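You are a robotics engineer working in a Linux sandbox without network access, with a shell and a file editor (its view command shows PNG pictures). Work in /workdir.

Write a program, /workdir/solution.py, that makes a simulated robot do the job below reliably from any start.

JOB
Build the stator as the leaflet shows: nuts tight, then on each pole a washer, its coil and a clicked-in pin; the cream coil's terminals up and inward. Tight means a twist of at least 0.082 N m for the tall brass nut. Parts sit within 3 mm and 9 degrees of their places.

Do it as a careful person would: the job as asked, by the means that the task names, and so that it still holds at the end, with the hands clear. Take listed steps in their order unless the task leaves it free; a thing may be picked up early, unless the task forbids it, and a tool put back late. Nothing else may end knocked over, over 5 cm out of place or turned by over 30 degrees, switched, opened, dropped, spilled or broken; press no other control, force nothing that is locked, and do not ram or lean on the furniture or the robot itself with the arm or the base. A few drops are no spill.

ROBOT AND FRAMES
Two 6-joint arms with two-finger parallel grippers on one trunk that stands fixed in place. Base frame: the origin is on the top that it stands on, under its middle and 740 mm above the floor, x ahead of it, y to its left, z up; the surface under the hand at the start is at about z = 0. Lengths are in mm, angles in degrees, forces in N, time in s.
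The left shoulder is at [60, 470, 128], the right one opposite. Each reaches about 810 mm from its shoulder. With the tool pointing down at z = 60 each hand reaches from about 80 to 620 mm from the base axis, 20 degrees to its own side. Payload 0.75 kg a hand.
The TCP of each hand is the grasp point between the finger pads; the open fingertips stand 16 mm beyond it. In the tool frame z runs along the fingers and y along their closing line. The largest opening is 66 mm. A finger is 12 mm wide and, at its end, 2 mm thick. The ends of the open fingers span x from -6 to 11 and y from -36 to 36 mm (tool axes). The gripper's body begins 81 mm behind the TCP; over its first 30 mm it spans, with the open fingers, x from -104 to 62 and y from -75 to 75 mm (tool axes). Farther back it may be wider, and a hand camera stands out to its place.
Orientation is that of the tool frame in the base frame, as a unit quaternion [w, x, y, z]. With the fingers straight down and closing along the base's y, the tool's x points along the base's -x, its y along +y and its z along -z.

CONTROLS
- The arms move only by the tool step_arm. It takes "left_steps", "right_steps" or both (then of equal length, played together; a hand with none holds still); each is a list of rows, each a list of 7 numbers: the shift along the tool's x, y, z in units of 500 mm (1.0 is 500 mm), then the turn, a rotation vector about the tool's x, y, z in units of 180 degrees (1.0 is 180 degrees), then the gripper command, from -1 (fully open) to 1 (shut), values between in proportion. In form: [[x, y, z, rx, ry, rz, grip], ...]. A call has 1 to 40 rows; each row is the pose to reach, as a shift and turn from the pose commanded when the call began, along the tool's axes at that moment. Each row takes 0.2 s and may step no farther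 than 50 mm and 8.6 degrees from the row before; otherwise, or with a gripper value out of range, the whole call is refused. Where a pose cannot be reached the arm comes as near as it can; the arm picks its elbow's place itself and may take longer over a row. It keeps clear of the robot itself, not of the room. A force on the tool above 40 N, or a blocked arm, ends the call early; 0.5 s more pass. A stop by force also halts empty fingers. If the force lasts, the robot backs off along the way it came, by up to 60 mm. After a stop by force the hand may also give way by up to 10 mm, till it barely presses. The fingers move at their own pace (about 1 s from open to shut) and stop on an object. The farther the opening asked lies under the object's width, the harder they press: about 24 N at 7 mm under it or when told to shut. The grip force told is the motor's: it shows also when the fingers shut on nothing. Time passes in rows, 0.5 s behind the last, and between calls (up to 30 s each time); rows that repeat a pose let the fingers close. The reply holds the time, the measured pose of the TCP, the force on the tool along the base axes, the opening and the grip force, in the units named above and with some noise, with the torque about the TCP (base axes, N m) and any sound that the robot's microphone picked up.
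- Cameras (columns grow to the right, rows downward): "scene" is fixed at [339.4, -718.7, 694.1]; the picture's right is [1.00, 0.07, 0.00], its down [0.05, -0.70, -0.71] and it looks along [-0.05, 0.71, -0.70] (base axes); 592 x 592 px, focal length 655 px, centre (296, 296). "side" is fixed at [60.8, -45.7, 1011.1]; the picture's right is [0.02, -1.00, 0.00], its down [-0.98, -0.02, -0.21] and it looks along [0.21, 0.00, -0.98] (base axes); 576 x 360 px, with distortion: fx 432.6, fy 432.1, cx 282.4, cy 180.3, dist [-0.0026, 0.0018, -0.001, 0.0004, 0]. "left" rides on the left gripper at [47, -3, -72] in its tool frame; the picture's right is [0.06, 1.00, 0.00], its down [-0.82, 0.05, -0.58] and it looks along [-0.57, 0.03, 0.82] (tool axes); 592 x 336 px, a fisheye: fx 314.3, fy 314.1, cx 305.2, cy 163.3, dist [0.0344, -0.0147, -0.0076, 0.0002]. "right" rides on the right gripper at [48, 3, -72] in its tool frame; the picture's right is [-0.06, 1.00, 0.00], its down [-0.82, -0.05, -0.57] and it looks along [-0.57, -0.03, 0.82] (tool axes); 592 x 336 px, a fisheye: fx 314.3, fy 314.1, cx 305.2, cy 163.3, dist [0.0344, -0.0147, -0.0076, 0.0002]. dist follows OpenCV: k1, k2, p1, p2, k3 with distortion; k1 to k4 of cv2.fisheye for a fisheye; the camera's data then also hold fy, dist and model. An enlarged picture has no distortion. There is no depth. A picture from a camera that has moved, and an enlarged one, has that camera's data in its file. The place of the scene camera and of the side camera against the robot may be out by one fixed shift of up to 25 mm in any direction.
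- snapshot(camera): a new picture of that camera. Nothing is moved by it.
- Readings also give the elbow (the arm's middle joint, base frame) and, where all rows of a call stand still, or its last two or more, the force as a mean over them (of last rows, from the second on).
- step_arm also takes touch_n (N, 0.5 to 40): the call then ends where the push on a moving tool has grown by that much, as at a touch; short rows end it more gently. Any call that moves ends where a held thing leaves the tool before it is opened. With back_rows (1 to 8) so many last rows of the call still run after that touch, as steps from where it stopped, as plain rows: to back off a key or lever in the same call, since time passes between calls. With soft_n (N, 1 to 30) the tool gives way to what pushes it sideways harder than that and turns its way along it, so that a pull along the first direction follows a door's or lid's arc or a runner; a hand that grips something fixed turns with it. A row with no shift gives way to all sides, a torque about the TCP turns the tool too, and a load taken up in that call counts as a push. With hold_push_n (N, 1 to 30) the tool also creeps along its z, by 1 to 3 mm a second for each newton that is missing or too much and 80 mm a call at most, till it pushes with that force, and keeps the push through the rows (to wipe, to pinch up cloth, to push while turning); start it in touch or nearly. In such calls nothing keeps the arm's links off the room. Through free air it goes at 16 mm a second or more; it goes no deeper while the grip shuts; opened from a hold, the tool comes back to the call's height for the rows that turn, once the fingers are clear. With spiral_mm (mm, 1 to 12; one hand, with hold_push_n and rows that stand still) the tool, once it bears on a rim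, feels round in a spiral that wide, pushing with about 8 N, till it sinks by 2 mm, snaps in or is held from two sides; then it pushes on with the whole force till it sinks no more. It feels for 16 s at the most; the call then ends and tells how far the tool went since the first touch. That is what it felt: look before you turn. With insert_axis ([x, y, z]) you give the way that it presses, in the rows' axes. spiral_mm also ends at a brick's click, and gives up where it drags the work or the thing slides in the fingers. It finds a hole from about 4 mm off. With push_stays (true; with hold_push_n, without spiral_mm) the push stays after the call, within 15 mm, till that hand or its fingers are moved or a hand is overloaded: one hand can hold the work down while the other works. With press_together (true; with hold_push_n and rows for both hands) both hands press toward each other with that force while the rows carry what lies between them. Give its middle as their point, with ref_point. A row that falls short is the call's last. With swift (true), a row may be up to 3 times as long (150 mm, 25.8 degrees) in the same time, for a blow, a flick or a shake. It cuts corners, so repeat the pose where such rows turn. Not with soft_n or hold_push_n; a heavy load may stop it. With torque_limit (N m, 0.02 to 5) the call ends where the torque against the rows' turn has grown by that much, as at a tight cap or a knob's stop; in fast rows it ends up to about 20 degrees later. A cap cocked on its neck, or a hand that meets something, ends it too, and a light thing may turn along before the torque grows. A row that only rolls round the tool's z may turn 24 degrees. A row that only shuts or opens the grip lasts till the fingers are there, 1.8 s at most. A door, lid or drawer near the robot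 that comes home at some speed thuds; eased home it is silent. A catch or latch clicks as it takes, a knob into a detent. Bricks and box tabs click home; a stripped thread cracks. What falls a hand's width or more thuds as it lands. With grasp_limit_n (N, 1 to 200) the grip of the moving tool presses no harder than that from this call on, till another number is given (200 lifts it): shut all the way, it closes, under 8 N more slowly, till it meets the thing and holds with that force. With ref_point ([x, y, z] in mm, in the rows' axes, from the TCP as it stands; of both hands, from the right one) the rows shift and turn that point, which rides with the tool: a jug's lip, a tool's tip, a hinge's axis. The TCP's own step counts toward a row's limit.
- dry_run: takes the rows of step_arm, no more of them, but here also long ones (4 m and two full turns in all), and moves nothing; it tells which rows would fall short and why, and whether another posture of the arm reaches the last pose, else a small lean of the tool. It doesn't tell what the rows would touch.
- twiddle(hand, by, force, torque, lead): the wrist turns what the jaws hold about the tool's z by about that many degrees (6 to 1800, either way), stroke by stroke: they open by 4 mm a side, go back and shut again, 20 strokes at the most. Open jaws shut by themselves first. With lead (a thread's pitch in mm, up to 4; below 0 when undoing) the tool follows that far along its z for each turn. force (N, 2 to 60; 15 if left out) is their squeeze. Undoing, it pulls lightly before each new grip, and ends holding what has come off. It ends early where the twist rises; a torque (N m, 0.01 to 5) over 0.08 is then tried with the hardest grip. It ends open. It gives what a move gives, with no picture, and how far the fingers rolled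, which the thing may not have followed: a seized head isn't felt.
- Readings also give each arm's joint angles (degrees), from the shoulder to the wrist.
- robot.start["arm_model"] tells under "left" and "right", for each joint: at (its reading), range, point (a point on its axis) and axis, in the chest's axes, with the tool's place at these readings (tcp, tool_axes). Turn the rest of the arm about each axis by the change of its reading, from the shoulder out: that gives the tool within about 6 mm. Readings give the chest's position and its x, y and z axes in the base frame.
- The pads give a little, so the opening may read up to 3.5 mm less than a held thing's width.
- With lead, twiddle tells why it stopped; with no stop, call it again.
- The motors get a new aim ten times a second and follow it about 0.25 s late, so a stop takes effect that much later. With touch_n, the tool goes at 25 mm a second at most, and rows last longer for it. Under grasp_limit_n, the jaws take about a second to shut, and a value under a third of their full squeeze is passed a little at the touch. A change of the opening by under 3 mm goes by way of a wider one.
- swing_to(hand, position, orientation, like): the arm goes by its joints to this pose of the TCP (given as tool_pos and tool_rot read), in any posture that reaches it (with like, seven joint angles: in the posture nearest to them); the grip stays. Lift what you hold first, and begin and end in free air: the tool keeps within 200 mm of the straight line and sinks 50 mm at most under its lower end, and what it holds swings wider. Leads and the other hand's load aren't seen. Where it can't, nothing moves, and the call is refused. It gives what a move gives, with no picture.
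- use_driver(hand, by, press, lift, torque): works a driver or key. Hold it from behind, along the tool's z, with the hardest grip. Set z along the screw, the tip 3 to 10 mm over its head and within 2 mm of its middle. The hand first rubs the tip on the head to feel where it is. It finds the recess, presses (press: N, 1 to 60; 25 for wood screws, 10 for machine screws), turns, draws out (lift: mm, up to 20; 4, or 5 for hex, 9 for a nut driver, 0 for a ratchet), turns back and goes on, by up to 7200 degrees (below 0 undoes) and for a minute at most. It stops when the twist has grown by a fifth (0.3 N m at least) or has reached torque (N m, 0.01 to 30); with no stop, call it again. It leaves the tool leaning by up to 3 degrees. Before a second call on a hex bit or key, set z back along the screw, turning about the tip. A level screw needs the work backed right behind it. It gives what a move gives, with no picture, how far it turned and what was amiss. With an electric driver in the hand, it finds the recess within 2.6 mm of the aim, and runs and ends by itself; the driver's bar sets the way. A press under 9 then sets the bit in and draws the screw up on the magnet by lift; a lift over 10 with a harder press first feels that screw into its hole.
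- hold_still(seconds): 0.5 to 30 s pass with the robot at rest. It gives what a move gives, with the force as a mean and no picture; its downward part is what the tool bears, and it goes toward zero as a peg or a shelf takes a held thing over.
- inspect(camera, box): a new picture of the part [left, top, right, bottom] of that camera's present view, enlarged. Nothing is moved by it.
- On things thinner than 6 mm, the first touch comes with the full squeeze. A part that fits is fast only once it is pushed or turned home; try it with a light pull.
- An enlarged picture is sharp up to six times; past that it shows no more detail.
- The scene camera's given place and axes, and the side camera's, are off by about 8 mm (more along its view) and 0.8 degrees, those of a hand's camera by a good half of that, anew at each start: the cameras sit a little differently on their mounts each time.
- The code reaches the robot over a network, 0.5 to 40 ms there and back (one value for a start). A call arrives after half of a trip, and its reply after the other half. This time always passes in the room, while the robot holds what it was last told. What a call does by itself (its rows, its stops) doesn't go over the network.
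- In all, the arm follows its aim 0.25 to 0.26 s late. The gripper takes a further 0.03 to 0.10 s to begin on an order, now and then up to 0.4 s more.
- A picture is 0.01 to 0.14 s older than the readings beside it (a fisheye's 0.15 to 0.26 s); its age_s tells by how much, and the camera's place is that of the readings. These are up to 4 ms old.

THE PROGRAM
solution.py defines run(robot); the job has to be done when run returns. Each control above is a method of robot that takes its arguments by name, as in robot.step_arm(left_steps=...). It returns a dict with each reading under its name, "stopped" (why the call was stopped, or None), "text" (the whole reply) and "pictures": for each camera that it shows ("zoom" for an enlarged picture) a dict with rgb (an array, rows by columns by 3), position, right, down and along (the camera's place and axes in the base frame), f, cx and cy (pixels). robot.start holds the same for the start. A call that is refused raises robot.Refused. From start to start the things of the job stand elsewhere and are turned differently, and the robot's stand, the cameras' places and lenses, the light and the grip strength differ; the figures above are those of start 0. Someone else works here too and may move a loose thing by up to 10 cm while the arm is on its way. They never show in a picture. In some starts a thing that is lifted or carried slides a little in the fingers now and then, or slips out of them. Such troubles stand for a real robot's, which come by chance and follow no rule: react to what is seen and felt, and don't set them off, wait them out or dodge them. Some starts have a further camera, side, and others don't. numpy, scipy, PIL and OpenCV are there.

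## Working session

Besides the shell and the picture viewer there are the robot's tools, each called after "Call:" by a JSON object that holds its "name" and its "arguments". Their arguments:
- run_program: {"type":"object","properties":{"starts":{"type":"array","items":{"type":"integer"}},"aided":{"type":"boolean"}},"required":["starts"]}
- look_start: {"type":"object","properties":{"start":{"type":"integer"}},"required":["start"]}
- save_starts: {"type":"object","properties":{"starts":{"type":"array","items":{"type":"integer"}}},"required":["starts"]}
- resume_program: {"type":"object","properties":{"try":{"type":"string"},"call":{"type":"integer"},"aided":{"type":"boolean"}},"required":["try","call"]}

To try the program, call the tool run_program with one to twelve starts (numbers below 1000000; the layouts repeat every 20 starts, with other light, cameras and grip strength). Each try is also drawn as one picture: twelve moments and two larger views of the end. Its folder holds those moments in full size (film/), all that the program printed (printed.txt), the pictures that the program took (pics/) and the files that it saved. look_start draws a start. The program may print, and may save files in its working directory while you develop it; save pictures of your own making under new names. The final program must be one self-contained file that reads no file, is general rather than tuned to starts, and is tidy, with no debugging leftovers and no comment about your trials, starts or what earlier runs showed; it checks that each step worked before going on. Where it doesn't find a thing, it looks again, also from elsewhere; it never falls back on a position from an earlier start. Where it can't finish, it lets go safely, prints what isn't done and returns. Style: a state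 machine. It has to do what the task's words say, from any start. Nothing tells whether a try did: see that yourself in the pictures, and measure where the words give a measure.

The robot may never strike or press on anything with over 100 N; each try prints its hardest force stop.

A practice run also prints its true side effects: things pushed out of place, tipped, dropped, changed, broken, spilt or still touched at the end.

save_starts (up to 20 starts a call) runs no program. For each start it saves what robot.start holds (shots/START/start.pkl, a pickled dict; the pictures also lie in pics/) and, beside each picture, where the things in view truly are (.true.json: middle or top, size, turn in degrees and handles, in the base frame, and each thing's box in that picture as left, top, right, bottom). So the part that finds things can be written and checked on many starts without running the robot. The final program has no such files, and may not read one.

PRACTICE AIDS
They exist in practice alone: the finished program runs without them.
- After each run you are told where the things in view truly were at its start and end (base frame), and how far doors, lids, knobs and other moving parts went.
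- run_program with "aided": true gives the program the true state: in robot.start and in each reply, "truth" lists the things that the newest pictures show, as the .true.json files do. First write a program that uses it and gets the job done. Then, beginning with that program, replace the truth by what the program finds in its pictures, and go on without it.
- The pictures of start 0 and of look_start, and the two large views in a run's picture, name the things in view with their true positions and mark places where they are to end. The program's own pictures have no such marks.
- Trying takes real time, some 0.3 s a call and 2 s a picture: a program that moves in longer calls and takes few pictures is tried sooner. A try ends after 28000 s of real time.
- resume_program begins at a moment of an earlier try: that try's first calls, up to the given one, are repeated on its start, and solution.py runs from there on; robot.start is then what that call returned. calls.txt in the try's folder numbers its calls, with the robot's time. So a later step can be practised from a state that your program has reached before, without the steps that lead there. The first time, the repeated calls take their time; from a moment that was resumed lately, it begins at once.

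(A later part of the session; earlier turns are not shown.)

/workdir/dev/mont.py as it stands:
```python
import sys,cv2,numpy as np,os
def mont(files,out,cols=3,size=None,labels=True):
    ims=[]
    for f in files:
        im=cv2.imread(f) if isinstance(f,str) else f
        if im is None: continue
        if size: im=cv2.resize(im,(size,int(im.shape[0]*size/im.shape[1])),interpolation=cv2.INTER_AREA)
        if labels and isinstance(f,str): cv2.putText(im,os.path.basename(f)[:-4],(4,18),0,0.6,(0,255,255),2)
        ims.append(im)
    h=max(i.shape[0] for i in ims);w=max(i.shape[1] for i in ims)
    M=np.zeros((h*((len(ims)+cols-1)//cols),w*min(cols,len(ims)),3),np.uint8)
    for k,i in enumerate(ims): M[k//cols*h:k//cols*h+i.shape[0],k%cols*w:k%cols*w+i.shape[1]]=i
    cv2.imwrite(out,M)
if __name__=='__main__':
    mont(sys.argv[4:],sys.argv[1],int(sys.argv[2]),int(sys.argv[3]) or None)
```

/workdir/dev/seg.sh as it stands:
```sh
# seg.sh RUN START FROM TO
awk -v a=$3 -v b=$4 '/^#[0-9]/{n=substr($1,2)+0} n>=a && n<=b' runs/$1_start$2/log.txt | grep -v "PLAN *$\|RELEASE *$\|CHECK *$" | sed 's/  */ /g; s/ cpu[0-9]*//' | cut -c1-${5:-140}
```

```bash
cd /workdir; sh dev/seg.sh 032 29 1060 1134 | grep -v "base\|settle True"; echo; sh dev/seg.sh 032 25 1163 1250 | grep -v "base\|settle True"
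```

```text
#1060 t1696 FETCH pin right (201,-286) seat108 lean44 try1 miss0 stage(130,110)
 examine v1063 q0.96 n213/2 [ 2.02 -1. -1.07 22.9 -176.89 -0.03] z 11.8
#1063 t1715 FETCH pin right (203,-287) seat108 lean22 try2 miss0
 examine v1065 q0.89 n296/1 [ 0.01 0.22 0.26 -0.23 -0.65 0.36] z 12.1
#1076 t1738 FETCH pin right (203,-287) seat108 lean22 try3 miss0
 examine v1078 q0.18 n267/4 None None
#1078 t1745 SEARCH 
 discover pin [1080] (168,-296,10|-1.0 q0.69) 
#1080 t1749 FETCH pin right (168,-296) seat108 lean43 try4 miss0 stage(130,110)
 examine v1082 q0.80 n152/1 [-0.37 0.5 0.02 -0.01 1.19 -0.17] z 10.5
#1090 t1772 SET_DOWN 
 load v1093 q1.00 n17/2 [-0.69 0.44 -2.17 -0.19 3.36 0.05] w 2.7
#1102 t1793 FETCH pin left (130,110) seat108 lean30 try5 miss0
 examine v1106 q0.87 n301/1 [-1.05 -5.76 0.61 0.19 0.37 0. ] z 6.5
#1114 t1818 CARRY pin left (126,106) seat108 lean30 try5 miss0
 load v1116 q0.83 n150/1 [ 0.46 -0.04 0.58 0.07 0.23 0.14] w 10.6
#1116 t1825 ENTER 
 load v1118 q0.86 n150/1 [-0.04 0. 0.02 0. 0.07 0.12] w 10.6
 slide_on 6.7 -> 6.7 [-0.26 -0.19 6.72 0.38 -0.94 0.53] F [0.7 0.8 0.5]
#1125 t1837 PUSH 
 slide_on 6.7 -> 3.9 [-0.93 0.1 3.93 -0.04 0.56 -0.07] F [-2.7 2.4 6. ]
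 #1129 ['heard: snap']
 onseat v1134 q0.97 n264/1 True [ 1.05 2.08 0.25 0.03 1.05 -0.23 2.07 -0.31] done
#1134 t1848 FETCH pickup left (466,56) seat0 lean8 try1 miss0
 examine v1136 q0.86 n378/1 [-0.01 0.12 -0.26 0.74 0.14 0.29] z -0.3

#1163 t1999 FETCH pin right (451,-126) seat108 lean44 try1 miss0 stage(130,-107)
 examine v1166 q0.98 n211/2 [ 0.88 0.26 -1.77 -89.81 -154.21 0.08] z 12.4
#1166 t2017 FETCH pin right (451,-125) seat108 lean23 try2 miss0
 examine v1168 q0.87 n294/1 [ 1.01 0.27 -0.1 -0.27 0.11 2.64] z 12.3
#1177 t2046 CARRY pin right (451,-124) seat108 lean23 try2 miss0
 load v1179 q0.94 n172/1 [-0.77 0.55 -1.22 2.82 -1.31 -1.16] w 10.4
#1179 t2050 ENTER 
 load v1181 q0.80 n168/1 [ 0.06 -0.01 -0.16 -0.06 0.07 0.03] w 10.4
 slide_on 8.1 -> 6.2 [0.63 0.23 6.17 0.21 0.01 0.21] F [ 0.5 -0.6 0.2]
#1185 t2058 PUSH 
 slide_on 6.2 -> 6.2 [0.63 0.23 6.17 0.21 0.01 0.21] F [ 0.5 -0.6 0.2]
 onseat v1190 q0.91 n265/1 True [ 6.9 1.55 0.43 0.15 6.9 -1.15 1.03 0.28] 
#1191 t2064 FETCH pin left (336,106) seat108 lean2 try3 miss0
 onseat v1194 q0.99 n263/1 True [ 7.23 1.39 0.3 0.23 7.23 -0.95 1.01 -0.07] 
#1201 t2085 PUSH 
 slide_on 7.2 -> 5.0 [ 0.2 0.6 5.03 -0.26 0.36 -0.31] F [-4.7 6.2 6.1]
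 onseat v1213 q0.98 n262/1 True [ 4.59 1.27 0.01 0.24 4.59 -1.26 0.14 -0.09] 
#1213 t2099 FETCH pin left (335,104) seat108 lean15 try4 miss0
 onseat v1215 q0.89 n265/1 True [ 4.18 1.24 -0.19 0.21 4.18 -1.23 0.14 0. ] 
#1221 t2111 PUSH 
 slide_on 4.2 -> 3.0 [-0.92 0.22 3.02 -0.2 0.26 -0.24] F [-6. 7.2 6.1]
 onseat v1233 q0.86 n265/1 True [ 3.48 1.65 -0.24 0.24 3.48 -1.43 -0.81 0.15] 
#1233 t2125 FETCH pin left (335,104) seat108 lean16 try5 miss0
 onseat v1235 q0.97 n210/1 True [ 3.25 1.64 -0.2 0.36 3.25 -1.27 -1.05 0.06] 
#1239 t2135 PUSH 
 slide_on 3.0 -> 2.9 [-0.64 0.5 2.85 -0.21 0.36 0.04] F [ 0.9 -1.3 6.9]
 #1243 ['heard: snap']
 onseat v1248 q0.97 n210/1 True [ 1.01 1.32 0.12 -0.15 1.01 1.12 0.7 -0.03] done
#1249 t2145 FETCH pin right (496,-59) seat36 lean45 try1 miss0 stage(130,-107)
 examine v1252 q0.98 n211/2 [ -1.49 -0.01 -1.39 -165.55 69.64 0.04] z 12.1
```

```bash
cd /workdir; sed -n '/^12\(0[0-9]\|2[0-9]\|3[89]\|4[0-4]\) /p' runs/032_start25/trace.txt | cut -c1-120; echo; sed -n '/^10\(6[4-9]\|7[0-6]\) /p' runs/032_start29/trace.txt | cut -c1-100; python3 dev/mont.py /tmp/m.png 4 400 runs/032_start25/v1{194,215}.jpg runs/032_start29/v10{65,78}.jpg
```

```text
1200 2083.8 step_arm l 1 [331.5  99.3  80.3] F [ 3.3 -3.2  0.9] M 0.0 w 22.4 g 0.0 J6 -18.9  
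1201 2085.2 step_arm l 2 [331.4  99.3  80.3] F [ 1.8 -2.7  2.6] M 0.01 w 10.4 g 32.9 J6 -18.9  
1202 2086.9 step_arm l 6 [331.8  99.2  78. ] F [-4.7  6.2  6.1] M -0.01 w 10.4 g 32.6 J6 -19.8  
1203 2088.0 step_arm l 3 [331.8  99.2  77.9] F [-0.4  1.8 11.7] M 0.07 w 10.4 g 32.4 J6 -20.4  
1204 2089.1 step_arm l 3 [331.7  99.1  77.8] F [ 0.   1.  16.7] M 0.03 w 10.4 g 33.1 J6 -20.3  
1205 2090.2 step_arm l 3 [331.7  99.2  77.7] F [-0.3  0.  22.3] M 0.03 w 10.4 g 32.7 J6 -20.3  
1206 2091.3 step_arm l 3 [331.7  99.2  77.7] F [ 1.8 -0.2 22.7] M 0.01 w 10.4 g 32.6 J6 -20.3  
1207 2092.5 step_arm l 3 [331.7  99.2  77.7] F [ 1.  -0.8 24.7] M 0.02 w 10.4 g 32.9 J6 -20.2  
1208 2093.6 step_arm l 3 [331.7  99.2  77.6] F [ 2.4 -1.6 29.4] M 0.0 w 10.4 g 33.0 J6 -20.2  
1209 2094.3 step_arm l 1 [331.7  99.2  77.7] F [-0.1  0.1  8.3] M 0.03 w 10.4 g 33.0 J6 -20.2  
1220 2109.8 step_arm l 1 [329.6 101.6  76.7] F [ 0.1 -0.5  0.2] M -0.04 w 22.2 g 0.1 J6 -23.8  
1221 2111.0 step_arm l 2 [329.4 101.6  76.7] F [-0.6  0.6 -0.1] M 0.02 w 10.4 g 32.8 J6 -23.8  
1222 2112.5 step_arm l 5 [330.1 101.1  75.4] F [-6.   7.2  6.1] M -0.01 w 10.4 g 33.2 J6 -25.5  
1223 2113.6 step_arm l 3 [329.5 100.6  75.5] F [0.3 0.7 6.5] M 0.06 w 10.4 g 32.8 J6 -21.9  
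1224 2114.7 step_arm l 3 [329.5 100.6  75.5] F [-3.4  6.8 15. ] M -0.02 w 10.4 g 33.2 J6 -21.9  
1225 2115.8 step_arm l 3 [329.5 100.6  75.4] F [-2.   3.5 23.5] M -0.03 w 10.4 g 33.0 J6 -21.9  
1226 2117.0 step_arm l 3 [329.5 100.6  75.4] F [ 0.   0.8 24. ] M -0.04 w 10.4 g 33.0 J6 -21.7  
1227 2118.1 step_arm l 3 [329.5 100.7  75.3] F [-0.1  2.2 27.1] M -0.02 w 10.4 g 33.5 J6 -21.7  
1228 2119.2 step_arm l 3 [329.5 100.7  75.2] F [ 2.1  0.  33.7] M -0.04 w 10.4 g 33.2 J6 -21.7  
1229 2119.9 step_arm l 1 [329.4 100.7  75.4] F [-2.8  4.   5. ] M 0.0 w 10.4 g 33.4 J6 -21.6  
1238 2133.3 step_arm l 1 [332.3  95.1  79.2] F [ 0.4  0.6 -1. ] M 0.0 w 22.4 g 0.0 J6 -16.5  
1239 2134.7 step_arm l 2 [332.7  95.   79. ] F [ 3.6 -3.   5. ] M -0.03 w 10.4 g 33.0 J6 -16.4  
1240 2136.2 step_arm l 5 [333.6  95.7  78.9] F [ 0.9 -1.3  6.9] M -0.02 w 10.4 g 32.5 J6 -17.4  
1241 2137.3 step_arm l 3 [334.9  96.8  78.5] F [ 0.3 -3.8  5.1] M 0.05 w 10.4 g 33.4 J6 -18.5  
1242 2138.4 step_arm l 3 [334.7  96.8  77.4] F [ 2.1 -2.   8.2] M 0.01 w 10.4 g 33.5 J6 -18.5  
1243 2139.5 step_arm l 3 [334.7  96.9  76.3] F [ 0.1  0.5 15.7] M -0.01 w 10.4 g 33.0 J6 -18.3  ['heard: snap']
1244 2140.2 step_arm l 1 [334.7  97.   76.3] F [ 2.9 -4.4  2.8] M 0.02 w 10.4 g 33.0 J6 -18.2  

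1064 1721.8 step_arm r 24 [ 200.  -297.6   55.5] F [-1.1 -0.4 -0.2] M -0.02 w 65.9 g 0.0 J6 -117.6  
1066 1723.8 step_arm r 2 [ 200.3 -297.2   55.8] F [-0.1  0.6 -0.3] M 0.05 w 22.4 g 0.0 J6 -117.9  
1067 1725.1 step_arm r 4 [ 203.8 -296.    49.8] F [-0.6 -0.6 -0.9] M 0.02 w 22.4 g 0.1 J6 -119.7  
1068 1726.9 step_arm r 6 [ 199.  -297.7   23.4] F [ 0.  -2.1 -0.1] M 0.04 w 22.4 g 0.0 J6 -123.0  
1069 1728.2 step_arm r 4 [ 202.3 -294.3   26.8] F [ 1.4 -0.2  0.7] M 0.02 w 22.4 g 0.1 J6 -123.3  
1070 1729.5 step_arm r 4 [ 204.  -295.7   27.3] F [-1.1 -0.1  0.4] M 0.02 w 22.4 g 0.1 J6 -123.7  
1071 1730.8 step_arm r 4 [ 203.5 -295.1   27.4] F [-1.3 -0.5  1. ] M 0.01 w 22.4 g 0.0 J6 -124.4  
1072 1732.2 step_arm r 4 [ 203.4 -293.9   27.6] F [-1.7 -0.6  1.3] M 0.0 w 22.4 g 0.1 J6 -124.5  
1073 1732.9 step_arm r 1 [ 202.9 -294.5   27.8] F [-1.8 -1.1  0.2] M -0.04 w 22.4 g 0.1 J6 -124.6  
1074 1734.2 step_arm r 2 [ 203.1 -294.5   27.9] F [-2.  -1.4  1.1] M 0.03 w 0.0 g 15.8 J6 -124.6  
1075 1735.5 step_arm r 2 [ 203.1 -294.5   27.8] F [-0.5  0.4  0.5] M -0.01 w 22.1 g 0.0 J6 -124.6  
1076 1737.7 step_arm r 8 [ 205.7 -295.    61.9] F [ 1.5  0.  -0.3] M -0.02 w 22.1 g 0.0 J6 -119.9  
```

View /tmp/m.png

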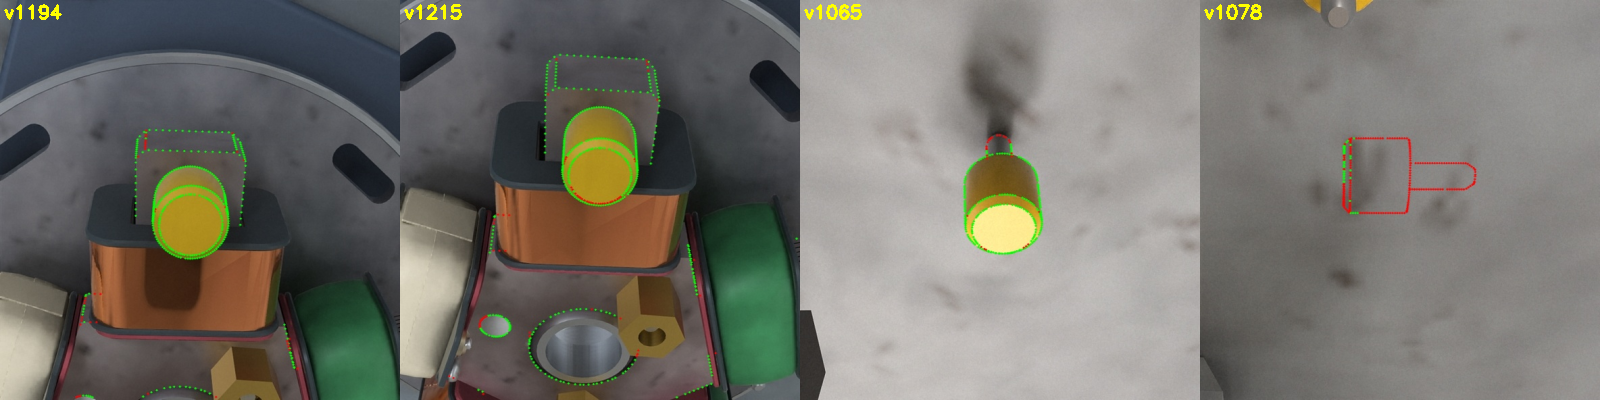

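```bash
cd /workdir; sh dev/seg.sh 032 29 693 730 | grep "load\|slide\|ENTER"; sh dev/seg.sh 032 28 693 720 | grep "load\|slide\|ENTER";  sh dev/seg.sh 032 26 660 685 | grep "load\|slide\|ENTER\|FETCH"; python3 dev/mont.py /tmp/m.png 6 300 runs/032_start29/v07{05,07,09,14,16,18}.jpg runs/032_start28/v07{04,06,09}.jpg runs/032_start26/v06{63,65,68}.jpg
```

```text
 load v703 q0.98 n167/1 [ 0.22 -0.04 1.16 0.28 -0.05 -0.18] w 33.9
#703 t1074 ENTER 
 load v705 q0.71 n133/2 [-0.35 -0.87 -2.35 0.04 41.07 -0.24] w 33.9
 load v709 q0.93 n169/2 [ -0.92 0.75 1.83 -0.29 -41.29 -0.02] w 33.9
 load v712 q0.98 n166/1 [-0.31 0.09 0.38 0.26 0.25 0.14] w 33.9
#712 t1096 ENTER 
 load v714 q0.71 n126/2 [ 0.71 -0.21 2.53 0.04 39.9 -0.1 ] w 33.9
 load v718 q0.65 n113/2 [ 1.36 -0.63 -2.98 0. 0.95 -0.01] w 33.9
#718 t1109 ENTER 
 load v720 q0.67 n113/1 [ 0.03 -0. 0. 0. -0.01 -0. ] w 33.9
 slide_on 31.8 -> 22.8 [22.83 -1.25 -0.86 -0.02 -0.07 -0.08] F [ 1. -3.4 -0.5]
 slide_on 22.8 -> 7.3 [ 7.29 0.22 0.86 -0.23 -0.84 -0.01] F [ 8.6 -9.8 -2. ]
 load v704 q0.98 n169/1 [ 0.34 -0.12 -0.25 0.01 -0.96 0.01] w 33.9
#704 t1090 ENTER 
 load v706 q0.67 n110/2 [ 0.26 -0.25 3.47 0.01 42.32 -0.02] w 33.9
 load v710 q0.66 n110/1 [-0.07 0. -0.05 0.01 -0.04 -0.02] w 33.9
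#710 t1102 ENTER 
 load v712 q0.66 n110/1 [ 0.01 0.01 0.01 0.03 0.01 -0.05] w 33.9
 slide_on 28.5 -> 22.4 [22.42 -0.73 1.03 -0.02 -0.07 -0.13] F [-0.1 0.3 -0.6]
 slide_on 22.4 -> 13.7 [13.71 -1.08 2.23 0.19 -0.89 -0.12] F [ 9.9 6.7 -0.4]
 load v663 q0.97 n182/1 [ 0.2 0.44 -0.05 -0.05 -1.41 -0.11] w 34.0
#663 t1069 ENTER 
 load v665 q0.68 n109/2 [-2.11 0.36 5.96 -0.02 44.09 0.07] w 34.0
 load v669 q0.67 n110/1 [-0.03 0.01 -0.02 0.03 -0.01 -0.04] w 34.0
#669 t1082 ENTER 
 load v671 q0.67 n110/1 [-0. 0.01 -0.01 0.03 -0.01 -0.04] w 34.0
 slide_on 31.1 -> 23.6 [23.62 0.18 2.24 0.07 -0.26 0.05] F [1.1 2.2 0.6]
 slide_on 23.6 -> 15.8 [15.83 -0.43 2.6 0.36 -0.69 0.04] F [ 8.4 14.4 0.6]
#682 t1099 FETCH washer left (335,31) seat36 lean7 try3 miss0[ WARN:0@0.016] global loadsave.cpp:275 findDecoder imread_('runs/032_start29/v0707.jpg'): can't open/read file: check file path/integrity
[ WARN:0@0.026] global loadsave.cpp:275 findDecoder imread_('runs/032_start29/v0716.jpg'): can't open/read file: check file path/integrity
[ WARN:0@0.039] global loadsave.cpp:275 findDecoder imread_('runs/032_start28/v0709.jpg'): can't open/read file: check file path/integrity
[ WARN:0@0.049] global loadsave.cpp:275 findDecoder imread_('runs/032_start26/v0668.jpg'): can't open/read file: check file path/integrity
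```

View /tmp/m.png

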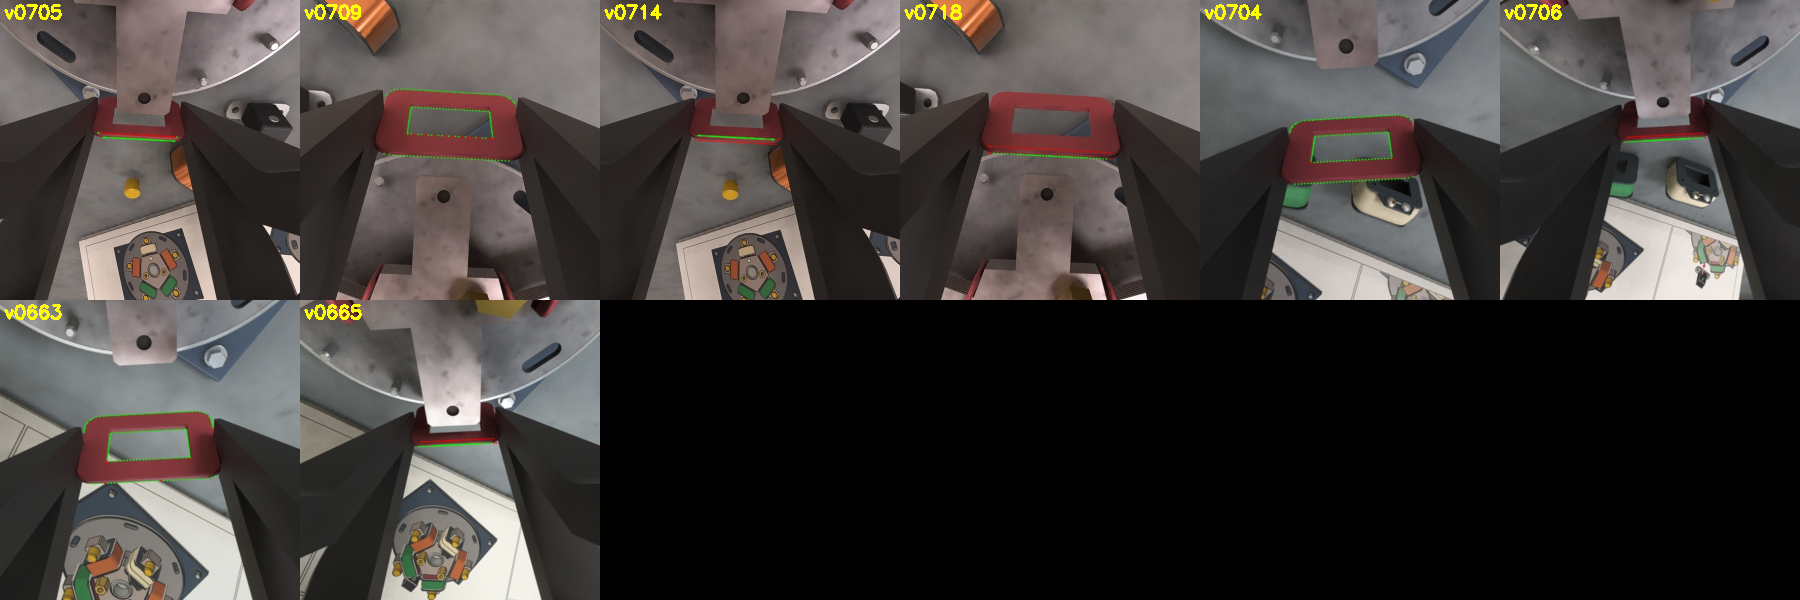

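```bash
cd /workdir; wc -l src/*.py; cat src/m_job.py
```

```text
    80 src/a_geom.py
   127 src/b_shape.py
   229 src/c_view.py
    84 src/d_link.py
   120 src/e_parts.py
   224 src/f_arm.py
   174 src/g_room.py
    82 src/h_sight.py
   141 src/i_kit.py
   293 src/j_bench.py
   199 src/k_plan.py
   538 src/m_job.py
  2291 total
# ---------------------------------------------------------------------------------------------
# The job, as a state machine. Each state is a method that returns the next state.
# ---------------------------------------------------------------------------------------------

SIGHTINGS, MOST_TRIES, MOST_TROUBLES = 5, 14, 25
NUT_PITCH, NUT_TIGHT, WRIST_FRICTION = 0.8, 0.082, 0.03  # mm a turn; N m; N m that a reading has in excess
ENTRY_OFFSETS = [(0, 0), (0, 0), (0, 0.7), (0, -0.7), (0.8, 0), (-0.8, 0)]  # mm across the way in, try by try


class State(enum.Enum):
    CALIBRATE = "calibrate"
    SURVEY = "survey"
    PLAN = "plan"
    SEARCH = "search"
    FETCH = "fetch"
    SET_DOWN = "set_down"
    CARRY = "bring"
    ENTER = "enter"
    PUSH = "push"
    SCREW = "screw"
    TIGHTEN = "tighten"
    RELEASE = "release"
    CHECK = "check"
    RECOVER = "recover"
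    FINISH = "finish"


class Job:
    def __init__(self, robot):
        self.arms = [Arm(robot, side) for side in ("right", "left")]
        self.bench, self.steps = Bench(self.arms), leaflet_steps()
        self.arm, self.task, self.troubles, self.reason = None, None, 0, ""
        self.missing, self.put_off = None, set()

    # Moves and looks that several states use.

    def go(self, q):
        """Takes the working arm, with what it holds, to these readings."""
        held = self.task.held if self.task else None
        part, load = (None, None) if held is None else (self.task.part, carry(held, self.task.part.kind.corners))
        travel(self.arm, q, self.bench.blocks(part), self.bench.clutter, load)

    def go_above(self, tool):
        self.go(self.arm.solve(shift(z=HOVER) @ tool)[0])

    def move(self, tool, pace=8.0):
        self.arm.line(tool, pace)
        self.arm.confirm()

    def rise(self, height=HOVER):
        self.move(shift(z=height) @ self.arm.pose())

    def park(self):
        self.go(self.arm.solve(shift(280, self.arm.links.shoulder[1], 270) @ turn(y=180))[0])

    def call_up(self, arm):
        """Only one arm works at a time; the other waits over its own shoulder's side."""
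        if self.arm not in (None, arm):
            self.park()
        self.arm, arm.opening = arm, OPEN

    def overlook(self, point, distance, unlike=(), aside=29.0, any_arm=False):
        """Points the camera at a place: steeply, but from another direction than those given."""
        if any_arm:
            self.call_up(min(self.arms, key=lambda arm: norm(arm.links.shoulder - point) - 120 * (arm is self.arm)))
        q, rays = viewpoints(self.arm, point, distance, self.bench.blocks(), aside)
        if not len(q):
            return None
        slant = np.arccos(rays[:, 2]) / RAD
        cost = np.maximum(slant, 15) / 6 + effort(self.arm, q) + sum(lack(norm(rays - ray), 0.55, 0.15) for ray in unlike)
        self.go(q[cost.argmin()])
        return rays[cost.argmin()]

    def wide_view(self):
        arm = self.arm
        return arm.look(carry(arm.pose() @ arm.mount, 400 * arm.lens.rays(arm.lens.centre + lattice((-145, 145), (-165, 125)))))

    def spots(self):
        """Places whose pictures cover the bench, in the order of a round trip of each arm."""
        return [np.array([x, self.bench.fixture[1, 3] + y, 0.0])
                for y, way in ((290, 1), (80, -1), (-340, 1), (-130, -1)) for x in (120, 310, 500)[::way]]

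    def seat_in(self, view, seat, others=()):
        """A seat's pose by the core or fixture in this picture, which is free of the arm's own errors.
        Where the picture shows too little of them, a wider one from the same place helps."""
        bench = self.bench
        shape, pose = (CORE.shape, bench.core.pose) if seat.on_core else (FIXTURE, bench.fixture)
        point = (pose @ seat.place)[:3, 3]
        blockers = [pair for pair in bench.blockers(point, self.task.part, 120) if pair[0] is not shape] + list(others)

        def fit_in(picture, guess, doubt):
            return locate(picture, shape, [guess], resting(guess, point, doubt, (0.4, 0.4, 0.8)), 0, blockers)

        close = fit_in(view, pose, 1.0)
        if close.quality < SURE + 0.15 or close.count < 80:
            picture = self.arm.look(point[None], 60)
            wide = max((fit_in(picture, pose, doubt) for doubt in (1.0, 2.5)), key=lambda fit: fit.quality)
            pose = wide.pose if wide.quality > SURE and wide.count > 80 else pose
            close = fit_in(view, pose, 0.4)
        return (close.pose if close.quality > SURE and close.count > 25 else pose) @ seat.place

    def find_load(self, view):
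        """Measures how the part lies in the fingers; tells whether it was seen there."""
        task, tool = self.task, self.arm.pose()
        pose, about = tool @ task.held, inv(task.held) @ shift(*PAD)
        fit = locate(view, task.part.kind.shape, [pose], spread((1, 0.5, 1), (1.5, 4, 1.5), about))
        if fit.quality < SURE + 0.15:
            slid = [tool @ shift(*PAD) @ turn(y=angle) @ shift(x, 0, z) @ shift(*-PAD) @ task.held
                    for angle, x, z in lattice(range(-60, 61, 15), (-4, 0, 4), (-1, 4))]
            other = locate(view, task.part.kind.shape, slid, spread((2, 0.6, 2), (3, 7, 3), about), 2, tries=6)
            fit = other if other.quality > fit.quality + 0.05 else fit
        if fit.quality > SURE:
            task.held = inv(tool) @ fit.pose
            self.arm.balance = task.held[:3, 3]
        return fit.quality > SURE

    def load_view(self, *points):
        task = self.task
        return self.arm.look(np.vstack([carry(self.arm.pose() @ task.held, task.part.kind.corners), *points]), 16)

    def holding(self):
        return self.task is not None and self.task.held is not None and self.arm.width > 0.25 * self.task.hold.width

    def gripping(self):
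        """Whether the jaws stand at the width of the chosen hold."""
        return -2.8 < self.arm.width - self.task.hold.width < 2

    def depth(self):
        """How far the held part is from home."""
        task = self.task
        way = task.part.kind.way
        return (carry(inv(task.target) @ self.arm.pose() @ task.held, way.tip) - way.tip) @ way.out

    def on_way(self):
        """Whether the held part is in line with its seat, and not beside it."""
        task, way = self.task, self.task.part.kind.way
        return norm(carry(self.arm.pose() @ task.held, way.tip) - carry(way.at(task.target, self.depth()), way.tip)) < 4.5

    def started(self):
        """Whether the held part is far enough on its way to stay there."""
        way = self.task.part.kind.way
        return self.task.target is not None and self.depth() < way.entry - way.engaged and self.on_way()

    def tool_at(self, depth):
        return self.task.part.kind.way.at(self.task.target, depth) @ inv(self.task.held)

    def shortage(self, kind):
        """How many parts of a kind are needed and not known."""
        return (sum(seat.kind is kind for step in self.steps for seat in step)
                - sum(part.kind is kind for part in self.bench.parts))

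    def lose(self, part, point):
        """Forgets a part that is not where it was thought to be."""
        self.bench.parts.remove(part)
        if part.seat:
            part.seat.part, part.seat.done = None, False
        self.task, self.missing = None, (part.kind, point)
        return State.SEARCH

    def give_up(self, reason):
        self.reason = reason
        return State.FINISH

    # The states.

    def calibrate(self):
        """Each hand camera sees the fixture from several sides; that finds it and tells the joints' errors."""
        calibration = Calibration(self.arms)
        self.call_up(self.arms[1])
        for arm in self.arms:
            self.call_up(arm)
            tried, seen = [], 0
            while seen < SIGHTINGS:
                if len(tried) == 3 * SIGHTINGS:
                    return self.give_up("the fixture was not found")
                if not calibration.sightings:
                    calibration.guess(320 - 90 * (len(tried) // 5), (-40, -190, 110, -300, 220)[len(tried) % 5])
                point = calibration.fixture()[:3, 3] + 30 * UP
                q, rays = viewpoints(arm, point, 220 if seen else 280 if calibration.sightings else 340, self.bench.blocks(), 19)
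                cost = lack(rays[:, 2], 0.72, 0.01) + 8 * effort(arm, q) * bool(seen)
                if tried:
                    cost -= np.min([norm((q - other)[:, 3:] * [1.5, 1.5, 0.6]) for other in tried], 0) * (1 if seen else 0.2)
                if not seen:
                    cost += 100 * arm.pose(q)[:, 2, 2] + np.abs(q[:, 5] + 90) / 3
                tried.append(q[cost.argmin()] if len(q) else arm.q)
                self.go(tried[-1])
                seen += calibration.sight(arm, arm.look(point[None], 100 if seen else 170))
        self.bench.fixture = calibration.fixture()
        return State.SURVEY

    def survey(self):
        """Covers the bench with pictures, fills their gaps, and finds the parts in them."""
        bench, views = self.bench, []
        for k, spot in enumerate(self.spots()):
            self.call_up(self.arms[k < 6])
            if self.overlook(spot, 350) is not None:
                views.append(self.wide_view())
        bench.find_leaflet(views)
        for _ in range(4):
            spot = bench.blind_spot(views)
            if spot is not None and self.overlook(spot, 300, any_arm=True) is not None:
                views.append(self.wide_view())
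        bench.find_racks(views)
        for kind in KINDS:
            bench.discover(kind, views, self.shortage(kind))
        bench.clutter = 36.0
        return State.PLAN

    def plan(self):
        """Picks the next grasp within the first step of the leaflet that is not done."""
        self.task = None
        seats = next(filter(None, ([seat for seat in step if not seat.done] for step in self.steps)), None)
        if seats is None:
            return State.FINISH
        kind = seats[0].kind
        for other in KINDS:
            if self.shortage(other) and (other is kind or other not in self.put_off):
                self.missing = other, self.bench.hints.get(other, self.bench.fixture[:3, 3])
                return State.SEARCH
        planner, started = Planner(self.bench, kind), [seat for seat in seats if seat.part]
        parts = [part for part in self.bench.parts if part.kind is kind and part.seat is None]
        if started:
            self.task = planner.finish(started[0])
            if self.task is None:
                return self.give_up(f"no grip reaches the {kind.name} on its seat")
        else:
            self.task, part = planner.bring(parts, seats)
            if self.task is None:
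                seats[0].tries += 3
                if seats[0].tries > MOST_TRIES:
                    return self.give_up(f"no grip reaches the {kind.name}")
                return self.lose(part, part.pose[:3, 3])
        self.task.seat.tries += 1
        if self.task.seat.tries > MOST_TRIES:
            return self.give_up(f"the {kind.name} did not go home")
        return State.FETCH

    def search(self):
        """Looks for a missing part: round its last place from several sides, then over the whole bench,
        and closely at anything that might be it. A part that is not found is sought again when it is needed."""
        (kind, last), bench = self.missing, self.bench
        last = last * [1, 1, 0]
        spots = sorted(self.spots(), key=lambda spot: norm(spot - last))
        queue = [(last, 300), (last, 240), (last, 240)] + [(spot, 330) for spot in 2 * spots]
        seen, hints = {}, [last]
        while queue:
            spot, distance = queue.pop(0)
            rays = seen.setdefault(tuple(spot), [])
            ray = self.overlook(spot, distance, rays, any_arm=True)
            if ray is not None:
                rays.append(ray)
                if bench.discover(kind, [self.wide_view()], 1):
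                    return State.PLAN
                hint = bench.hints.get(kind, last) * [1, 1, 0]
                if norm(hints - hint).min() > 30 and len(hints) < 8:
                    hints.append(hint)
                    queue.insert(0, (hint, 200))
        if kind in self.put_off:
            return self.give_up(f"a {kind.name} was not found")
        self.put_off.add(kind)
        return State.PLAN

    def fetch(self):
        """Looks at the part from just above, grips it, and lifts it unless it is on its seat."""
        task = self.task
        part, kind, arm = task.part, task.part.kind, task.arm
        self.call_up(arm)
        self.go_above(part.pose @ task.grip)
        if part.seat:
            if not self.find_on_seat(arm.look(carry(part.pose, kind.corners), 22)):
                return State.CHECK
            if task.seat.done:
                return State.PLAN
        else:
            pose = self.bench.examine(arm.look(carry(part.pose, kind.corners), 20), part)
            if pose is None:
                self.bench.false_finds.append((kind, carry(part.pose, kind.middle)))
                return self.lose(part, part.pose[:3, 3])
            moved, part.pose = gap(part.pose, pose), pose
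            cost = loose_cost(arm, pose, task.grip[None], np.array([task.hold.width]), self.bench.blocks(part), least=-0.5)
            if norm(moved[:3]) > 14 or norm(moved[3:]) > 35 or cost[0] == np.inf:
                return State.PLAN
        goal, width = part.pose @ task.grip, np.array([task.hold.width])
        blocks = self.bench.blocks(part)
        rooms = {margin: finger_room(goal[None], width, margin, blocks)[0] for margin in (PICK_MARGIN, 7, 4)}
        arm.fingers(task.hold.width + max(rooms, key=lambda margin: min(rooms[margin], 1.5) + margin / 5))
        if norm(gap(shift(z=HOVER) @ goal, arm.pose())) > 5:
            self.move(shift(z=HOVER - 8) @ goal)
        if arm.opening < task.hold.width + 6:
            self.move(shift(z=9) @ goal)
            arm.settle(shift(z=9) @ goal, PAD, (1, 1, 2, 2, 2, 2))
        self.move(goal)
        arm.settle(goal, PAD, (0.45, 0.45, 0.8, 1, 1, 2) if part.seat and kind is NUT else (0.8, 0.7, 0.8, 1.5, 1.5, 1.5), goal[:3, :3])
        arm.confirm()
        arm.tried.append(arm.q)
        if norm(carry(arm.pose(), PAD) - carry(goal, PAD)) > 3:
            raise Stuck(f"the fingers did not get round the {kind.name}")
        arm.relax()
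        off = gap(goal, arm.pose()) * [1, 0, 1, 0, 1, 0]
        arm.fingers(0)
        if not self.gripping():
            arm.fingers(task.hold.width + PICK_MARGIN)
            self.rise()
            return State.PLAN
        task.held = inv(task.grip @ nudge(off))
        if part.seat:
            return {"screw": State.SCREW, "tighten": State.TIGHTEN}.get(task.hold.use, State.PUSH)
        arm.weight, arm.balance = kind.weight, task.held[:3, 3]
        self.move(shift(z=HOVER) @ goal, 6)
        if kind.weight and self.holding():
            taken = task.held
            if not self.find_load(self.load_view()) or norm(gap(taken, task.held)[3:]) > 8:
                self.move(shift(z=1) @ goal, 6)
                self.let_go()
                return State.PLAN
        return State.CARRY if task.spot is None else State.SET_DOWN

    def set_down(self):
        """Leaves the part on the table, to take it again with another grip or the other arm."""
        task, arm = self.task, self.arm
        self.go_above(task.spot @ inv(task.held))
        self.find_load(self.load_view())
        self.move(shift(z=4) @ task.spot @ inv(task.held))
        arm.settle(shift(z=2) @ task.spot @ inv(task.held), PAD, (3, 3, 1, 2, 2, 2))
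        arm.inch(shift(z=-1) @ task.spot @ inv(task.held), PAD, (3, 3, 0.5, 2, 2, 2), rows=2)
        task.part.pose, task.part.set_downs = task.spot, task.part.set_downs + 1
        self.let_go()
        return State.PLAN

    def bring(self):
        """Brings the part above its seat and makes sure that, as it lies in the fingers, it can go in."""
        task, kind, planner = self.task, self.task.part.kind, Planner(self.bench, self.task.part.kind)
        seats = [seat for step in self.steps for seat in step if seat.kind is kind and seat.part is None]
        sound = task.misses < 2 * len(ENTRY_OFFSETS)
        for _ in range(2):
            sound = sound and planner.reseat(task, seats)
            task.target = self.bench.seat_pose(task.seat)
            if sound and norm(gap(self.arm.pose(), shift(z=HOVER) @ self.tool_at(kind.way.entry + STAND_OFF))) > 15:
                self.go_above(self.tool_at(kind.way.entry + STAND_OFF))
                sound = self.find_load(self.load_view()) or self.gripping()
            if not self.holding():
                raise Stuck(f"the {kind.name} slipped out")
        if sound:
            return State.ENTER
        self.arm.tried.append(self.arm.q)
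        task.spot = planner.put_aside(task)
        return State.SET_DOWN if task.spot is not None else self.give_up(f"the {kind.name} cannot be put anywhere")

    def enter(self):
        """Lines the part up by a picture of both it and its seat, and starts it on."""
        task, arm, kind = self.task, self.arm, self.task.part.kind
        way, before = kind.way, task.held
        self.move(self.tool_at(way.entry + STAND_OFF))
        view = self.load_view(carry(task.target, kind.corners))
        self.find_load(view)
        if np.abs(gap(before, task.held)).max() > 4:
            self.rise()
            task.misses += 1
            return State.CARRY
        across, up = ENTRY_OFFSETS[task.misses % len(ENTRY_OFFSETS)]
        offset = across * np.array([0, 1, 0]) + up * np.cross(way.out, [0, 1, 0])
        task.target = self.seat_in(view, task.seat, [(kind.shape, arm.pose() @ task.held)]) @ shift(*offset)
        tip, axes = carry(task.held, way.tip), task.target[:3, :3]
        arm.settle(self.tool_at(way.entry + 2.5), tip, way.aim, axes)
        arm.confirm()
        arm.inch(self.tool_at(way.entry - 5), tip, np.maximum(way.aim, (0, 0, 0, 3, 3, 1)), axes, rows=3)
        if self.depth() > way.entry - 2.3 and way.feels:
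            arm.feel(-axes @ way.out)
        if self.on_way() and (self.depth() < way.entry - 2.3 or not way.feels):
            self.slide_on(way.entry - way.engaged - 3)
        if self.started():
            return State.PUSH
        self.move(shift(*(axes @ way.out) * (way.entry + STAND_OFF - self.depth())) @ arm.pose(), 4)
        self.rise()
        task.misses += 1
        return State.CARRY

    def slide_on(self, goal):
        """Moves the part along its way in short stretches, as long as it follows."""
        while self.depth() > goal + 1.5:
            before = self.depth()
            aim = max(goal, before - 10)
            self.move(self.tool_at(aim), 4)
            if aim == goal or self.depth() > before - 4:
                break

    def push(self):
        """Takes a started part home, or as near as the fingers allow; a pin is pressed till it clicks."""
        task, arm, part = self.task, self.arm, self.task.part
        way = part.kind.way
        self.slide_on(task.stop + 0.5 if task.stop > 2 else way.entry - 6 if part.kind is NUT else -1.5)
        if task.stop <= 2 and (self.depth() < 5 or part.kind is PIN):
            axes = task.target[:3, :3]
            for force in np.linspace(0, way.push, int(np.ceil(way.push / 4)) + 1)[1:]:
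                if part.kind is PIN and arm.clicks > task.clicks and (self.depth() < 0.3 or force > 12):
                    break
                arm.inch(self.tool_at(self.depth() - 1.5), carry(task.held, way.tip), (0.6, 0.6, 0.6, 3, 3, 3), axes,
                         force=-force * axes @ way.out, rows=2)
            part.fast |= part.kind is PIN and arm.clicks > task.clicks
        return State.RELEASE

    def screw(self):
        """Runs the nut down in strokes of five flats, until it bears."""
        task, arm = self.task, self.arm
        sign, axis, height, turned = arm.links.sign, task.target[:2, 3], arm.pose()[2, 3], 0.0
        for _ in range(12):
            before = arm.q[5]
            task.part.snug = not arm.roll(145 - sign * arm.order[5], torque_limit=0.06)
            turned += sign * (arm.q[5] - before)
            if task.part.snug or not self.gripping():
                break
            arm.fingers(19)
            arm.roll(-300)
            goal = arm.pose()
            goal[:3, 3] = *(axis - 12 * goal[:2, 2]), height - min(turned / 360 * NUT_PITCH, 5)
            arm.inch(goal, np.array([0, 0, 12.0]), (1, 1, 1, 2, 2, 9))
            arm.fingers(0)
            arm.confirm()
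        return State.RELEASE

    def tighten(self):
        """Turns on in small steps till the twist is well over its mark, or the nut pries the jaws open."""
        arm, nut = self.arm, self.task.part
        width, readings, twist = arm.width, [0.0], 0.0
        while twist < 1.5 * NUT_TIGHT and abs(arm.width - width) < 0.6 and len(readings) < 14 and arm.roll(2.5, 2):
            readings.append(arm.twist() - WRIST_FRICTION)
            twist = max(twist, np.mean(readings[-2:]))
        arm.roll(-5, 2)
        nut.twists.append(twist)
        nut.snug = twist > 0.5 * NUT_TIGHT
        nut.fast = twist > 1.25 * NUT_TIGHT or sum(other > NUT_TIGHT for other in nut.twists) >= 3
        return State.RELEASE

    def let_go(self):
        arm = self.arm
        arm.weight = 0.0
        arm.relax()
        arm.fingers(self.task.hold.width + RELEASE_MARGIN)
        self.task.held = None
        self.rise()

    def release(self):
        task = self.task
        task.part.pose = task.part.kind.way.at(self.bench.seat_pose(task.seat), max(self.depth(), 0))
        task.part.seat, task.seat.part = task.seat, task.part
        self.let_go()
        self.arm.fingers(OPEN)
        return State.CHECK

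    def find_on_seat(self, view):
        """Finds the task's part somewhere along its way in; tells whether it is there."""
        task, bench = self.task, self.bench
        part, kind, way = task.part, task.part.kind, task.part.kind.way
        seat = self.seat_in(view, task.seat, [(kind.shape, part.pose)])
        hang = shift(z=-0.9 * way.out[0])
        guesses = [way.at(seat, depth) @ hang @ turn(z=yaw) for depth in np.arange(0, way.entry, 2)
                   for yaw in ((0, 15, 30, 45) if kind is NUT else [0])]
        cov = spread(0.6 + way.out, (2, 7, 4) if kind is WASHER else (3, 3, 6 if kind is NUT else 2))
        fit = locate(view, kind.shape, guesses, cov, 1.0, bench.blockers(seat[:3, 3], part), tries=5)
        off = inv(seat) @ fit.pose
        depth = off[:3, 3] @ way.out
        if fit.quality <= SURE or norm(off[:3, 3] - depth * way.out) > 3.5:
            return False
        task.target, part.pose = seat, kind.nearest_twin(fit.pose, part.pose)
        tilt = np.arccos(min(way.out @ off[:3, :3] @ way.out, 1)) / RAD
        part.snug &= depth < way.home
        part.fast |= kind is PIN and depth < 0.8 and task.seat.tries > 3
        if part.fast and depth < way.home + 0.3 * max(task.seat.tries - 2, 0) * (kind is WASHER) and tilt < 6.5:
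            task.seat.done, part.pose = True, bench.seat_pose(task.seat)
            bench.core = part if kind is CORE else bench.core
            for arm in self.arms:
                arm.tried.clear()
        self.dbg=(depth,tilt,*gap(seat,fit.pose))
        return True

    def check(self):
        """Sees where the part has come to rest, from other sides too if need be."""
        task, bench = self.task, self.bench
        part, seat = task.part, bench.seat_pose(task.seat)
        rays = [unit((self.arm.pose() @ self.arm.mount)[:3, 3] - seat[:3, 3])]
        while not self.find_on_seat(self.arm.look(np.vstack([carry(pose, part.kind.corners) for pose in (seat, part.pose)]), 22)):
            ray = self.overlook(seat[:3, 3], 170, rays, 22) if len(rays) < 3 else None
            if ray is None:
                return self.lose(part, seat[:3, 3])
            rays.append(ray)
        return State.PLAN

    def recover(self):
        """After a move that was stopped or refused: goes on with the part if it is still held."""
        task, arm = self.task, self.arm
        arm.tried += [arm.q] * 2
        if self.bench.fixture is None or not self.bench.parts:
            self.rise()
            return State.CALIBRATE if self.bench.fixture is None else State.SURVEY
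        if self.holding():
            if self.started():
                return State.RELEASE
            self.rise(20)
            task.misses += 1
            return State.CARRY if task.spot is None else State.SET_DOWN
        place, dropped = carry(arm.pose(), PAD), task is not None and task.held is not None
        arm.weight = 0.0
        if dropped:
            task.held = None
        if place[2] < 90:
            arm.fingers(max(arm.opening, task.hold.width + RELEASE_MARGIN) if task else arm.opening)
            self.rise()
        if dropped and task.part.seat:
            return State.CHECK
        return self.lose(task.part, place) if dropped else State.PLAN

    def finish(self):
        """Lets go of anything still held, takes the hand away and tells what is left undone."""
        if self.holding():
            self.task.spot = Planner(self.bench, self.task.part.kind).put_aside(self.task)
            self.set_down() if self.task.spot is not None else self.let_go()
        self.task, self.arm.opening = None, OPEN
        self.park()

    def report(self):
        left = [seat.kind.name for step in self.steps for seat in step if not seat.done]
        print(f"Not done: {', '.join(left)} ({self.reason})." if left else "The stator is built.")


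def run(robot):
    job, state = Job(robot), State.CALIBRATE
    while state is not State.FINISH:
        try:
            state = getattr(job, state.value)()
        except (Stuck, robot.Refused) as trouble:
            job.troubles += 1
            job.arm.lose_step()
            state = State.RECOVER if job.troubles < MOST_TROUBLES else job.give_up(str(trouble))
    try:
        job.finish()
    except (Stuck, robot.Refused) as trouble:
        print(f"The hand could not be taken away: {trouble}.")
    job.report()
```

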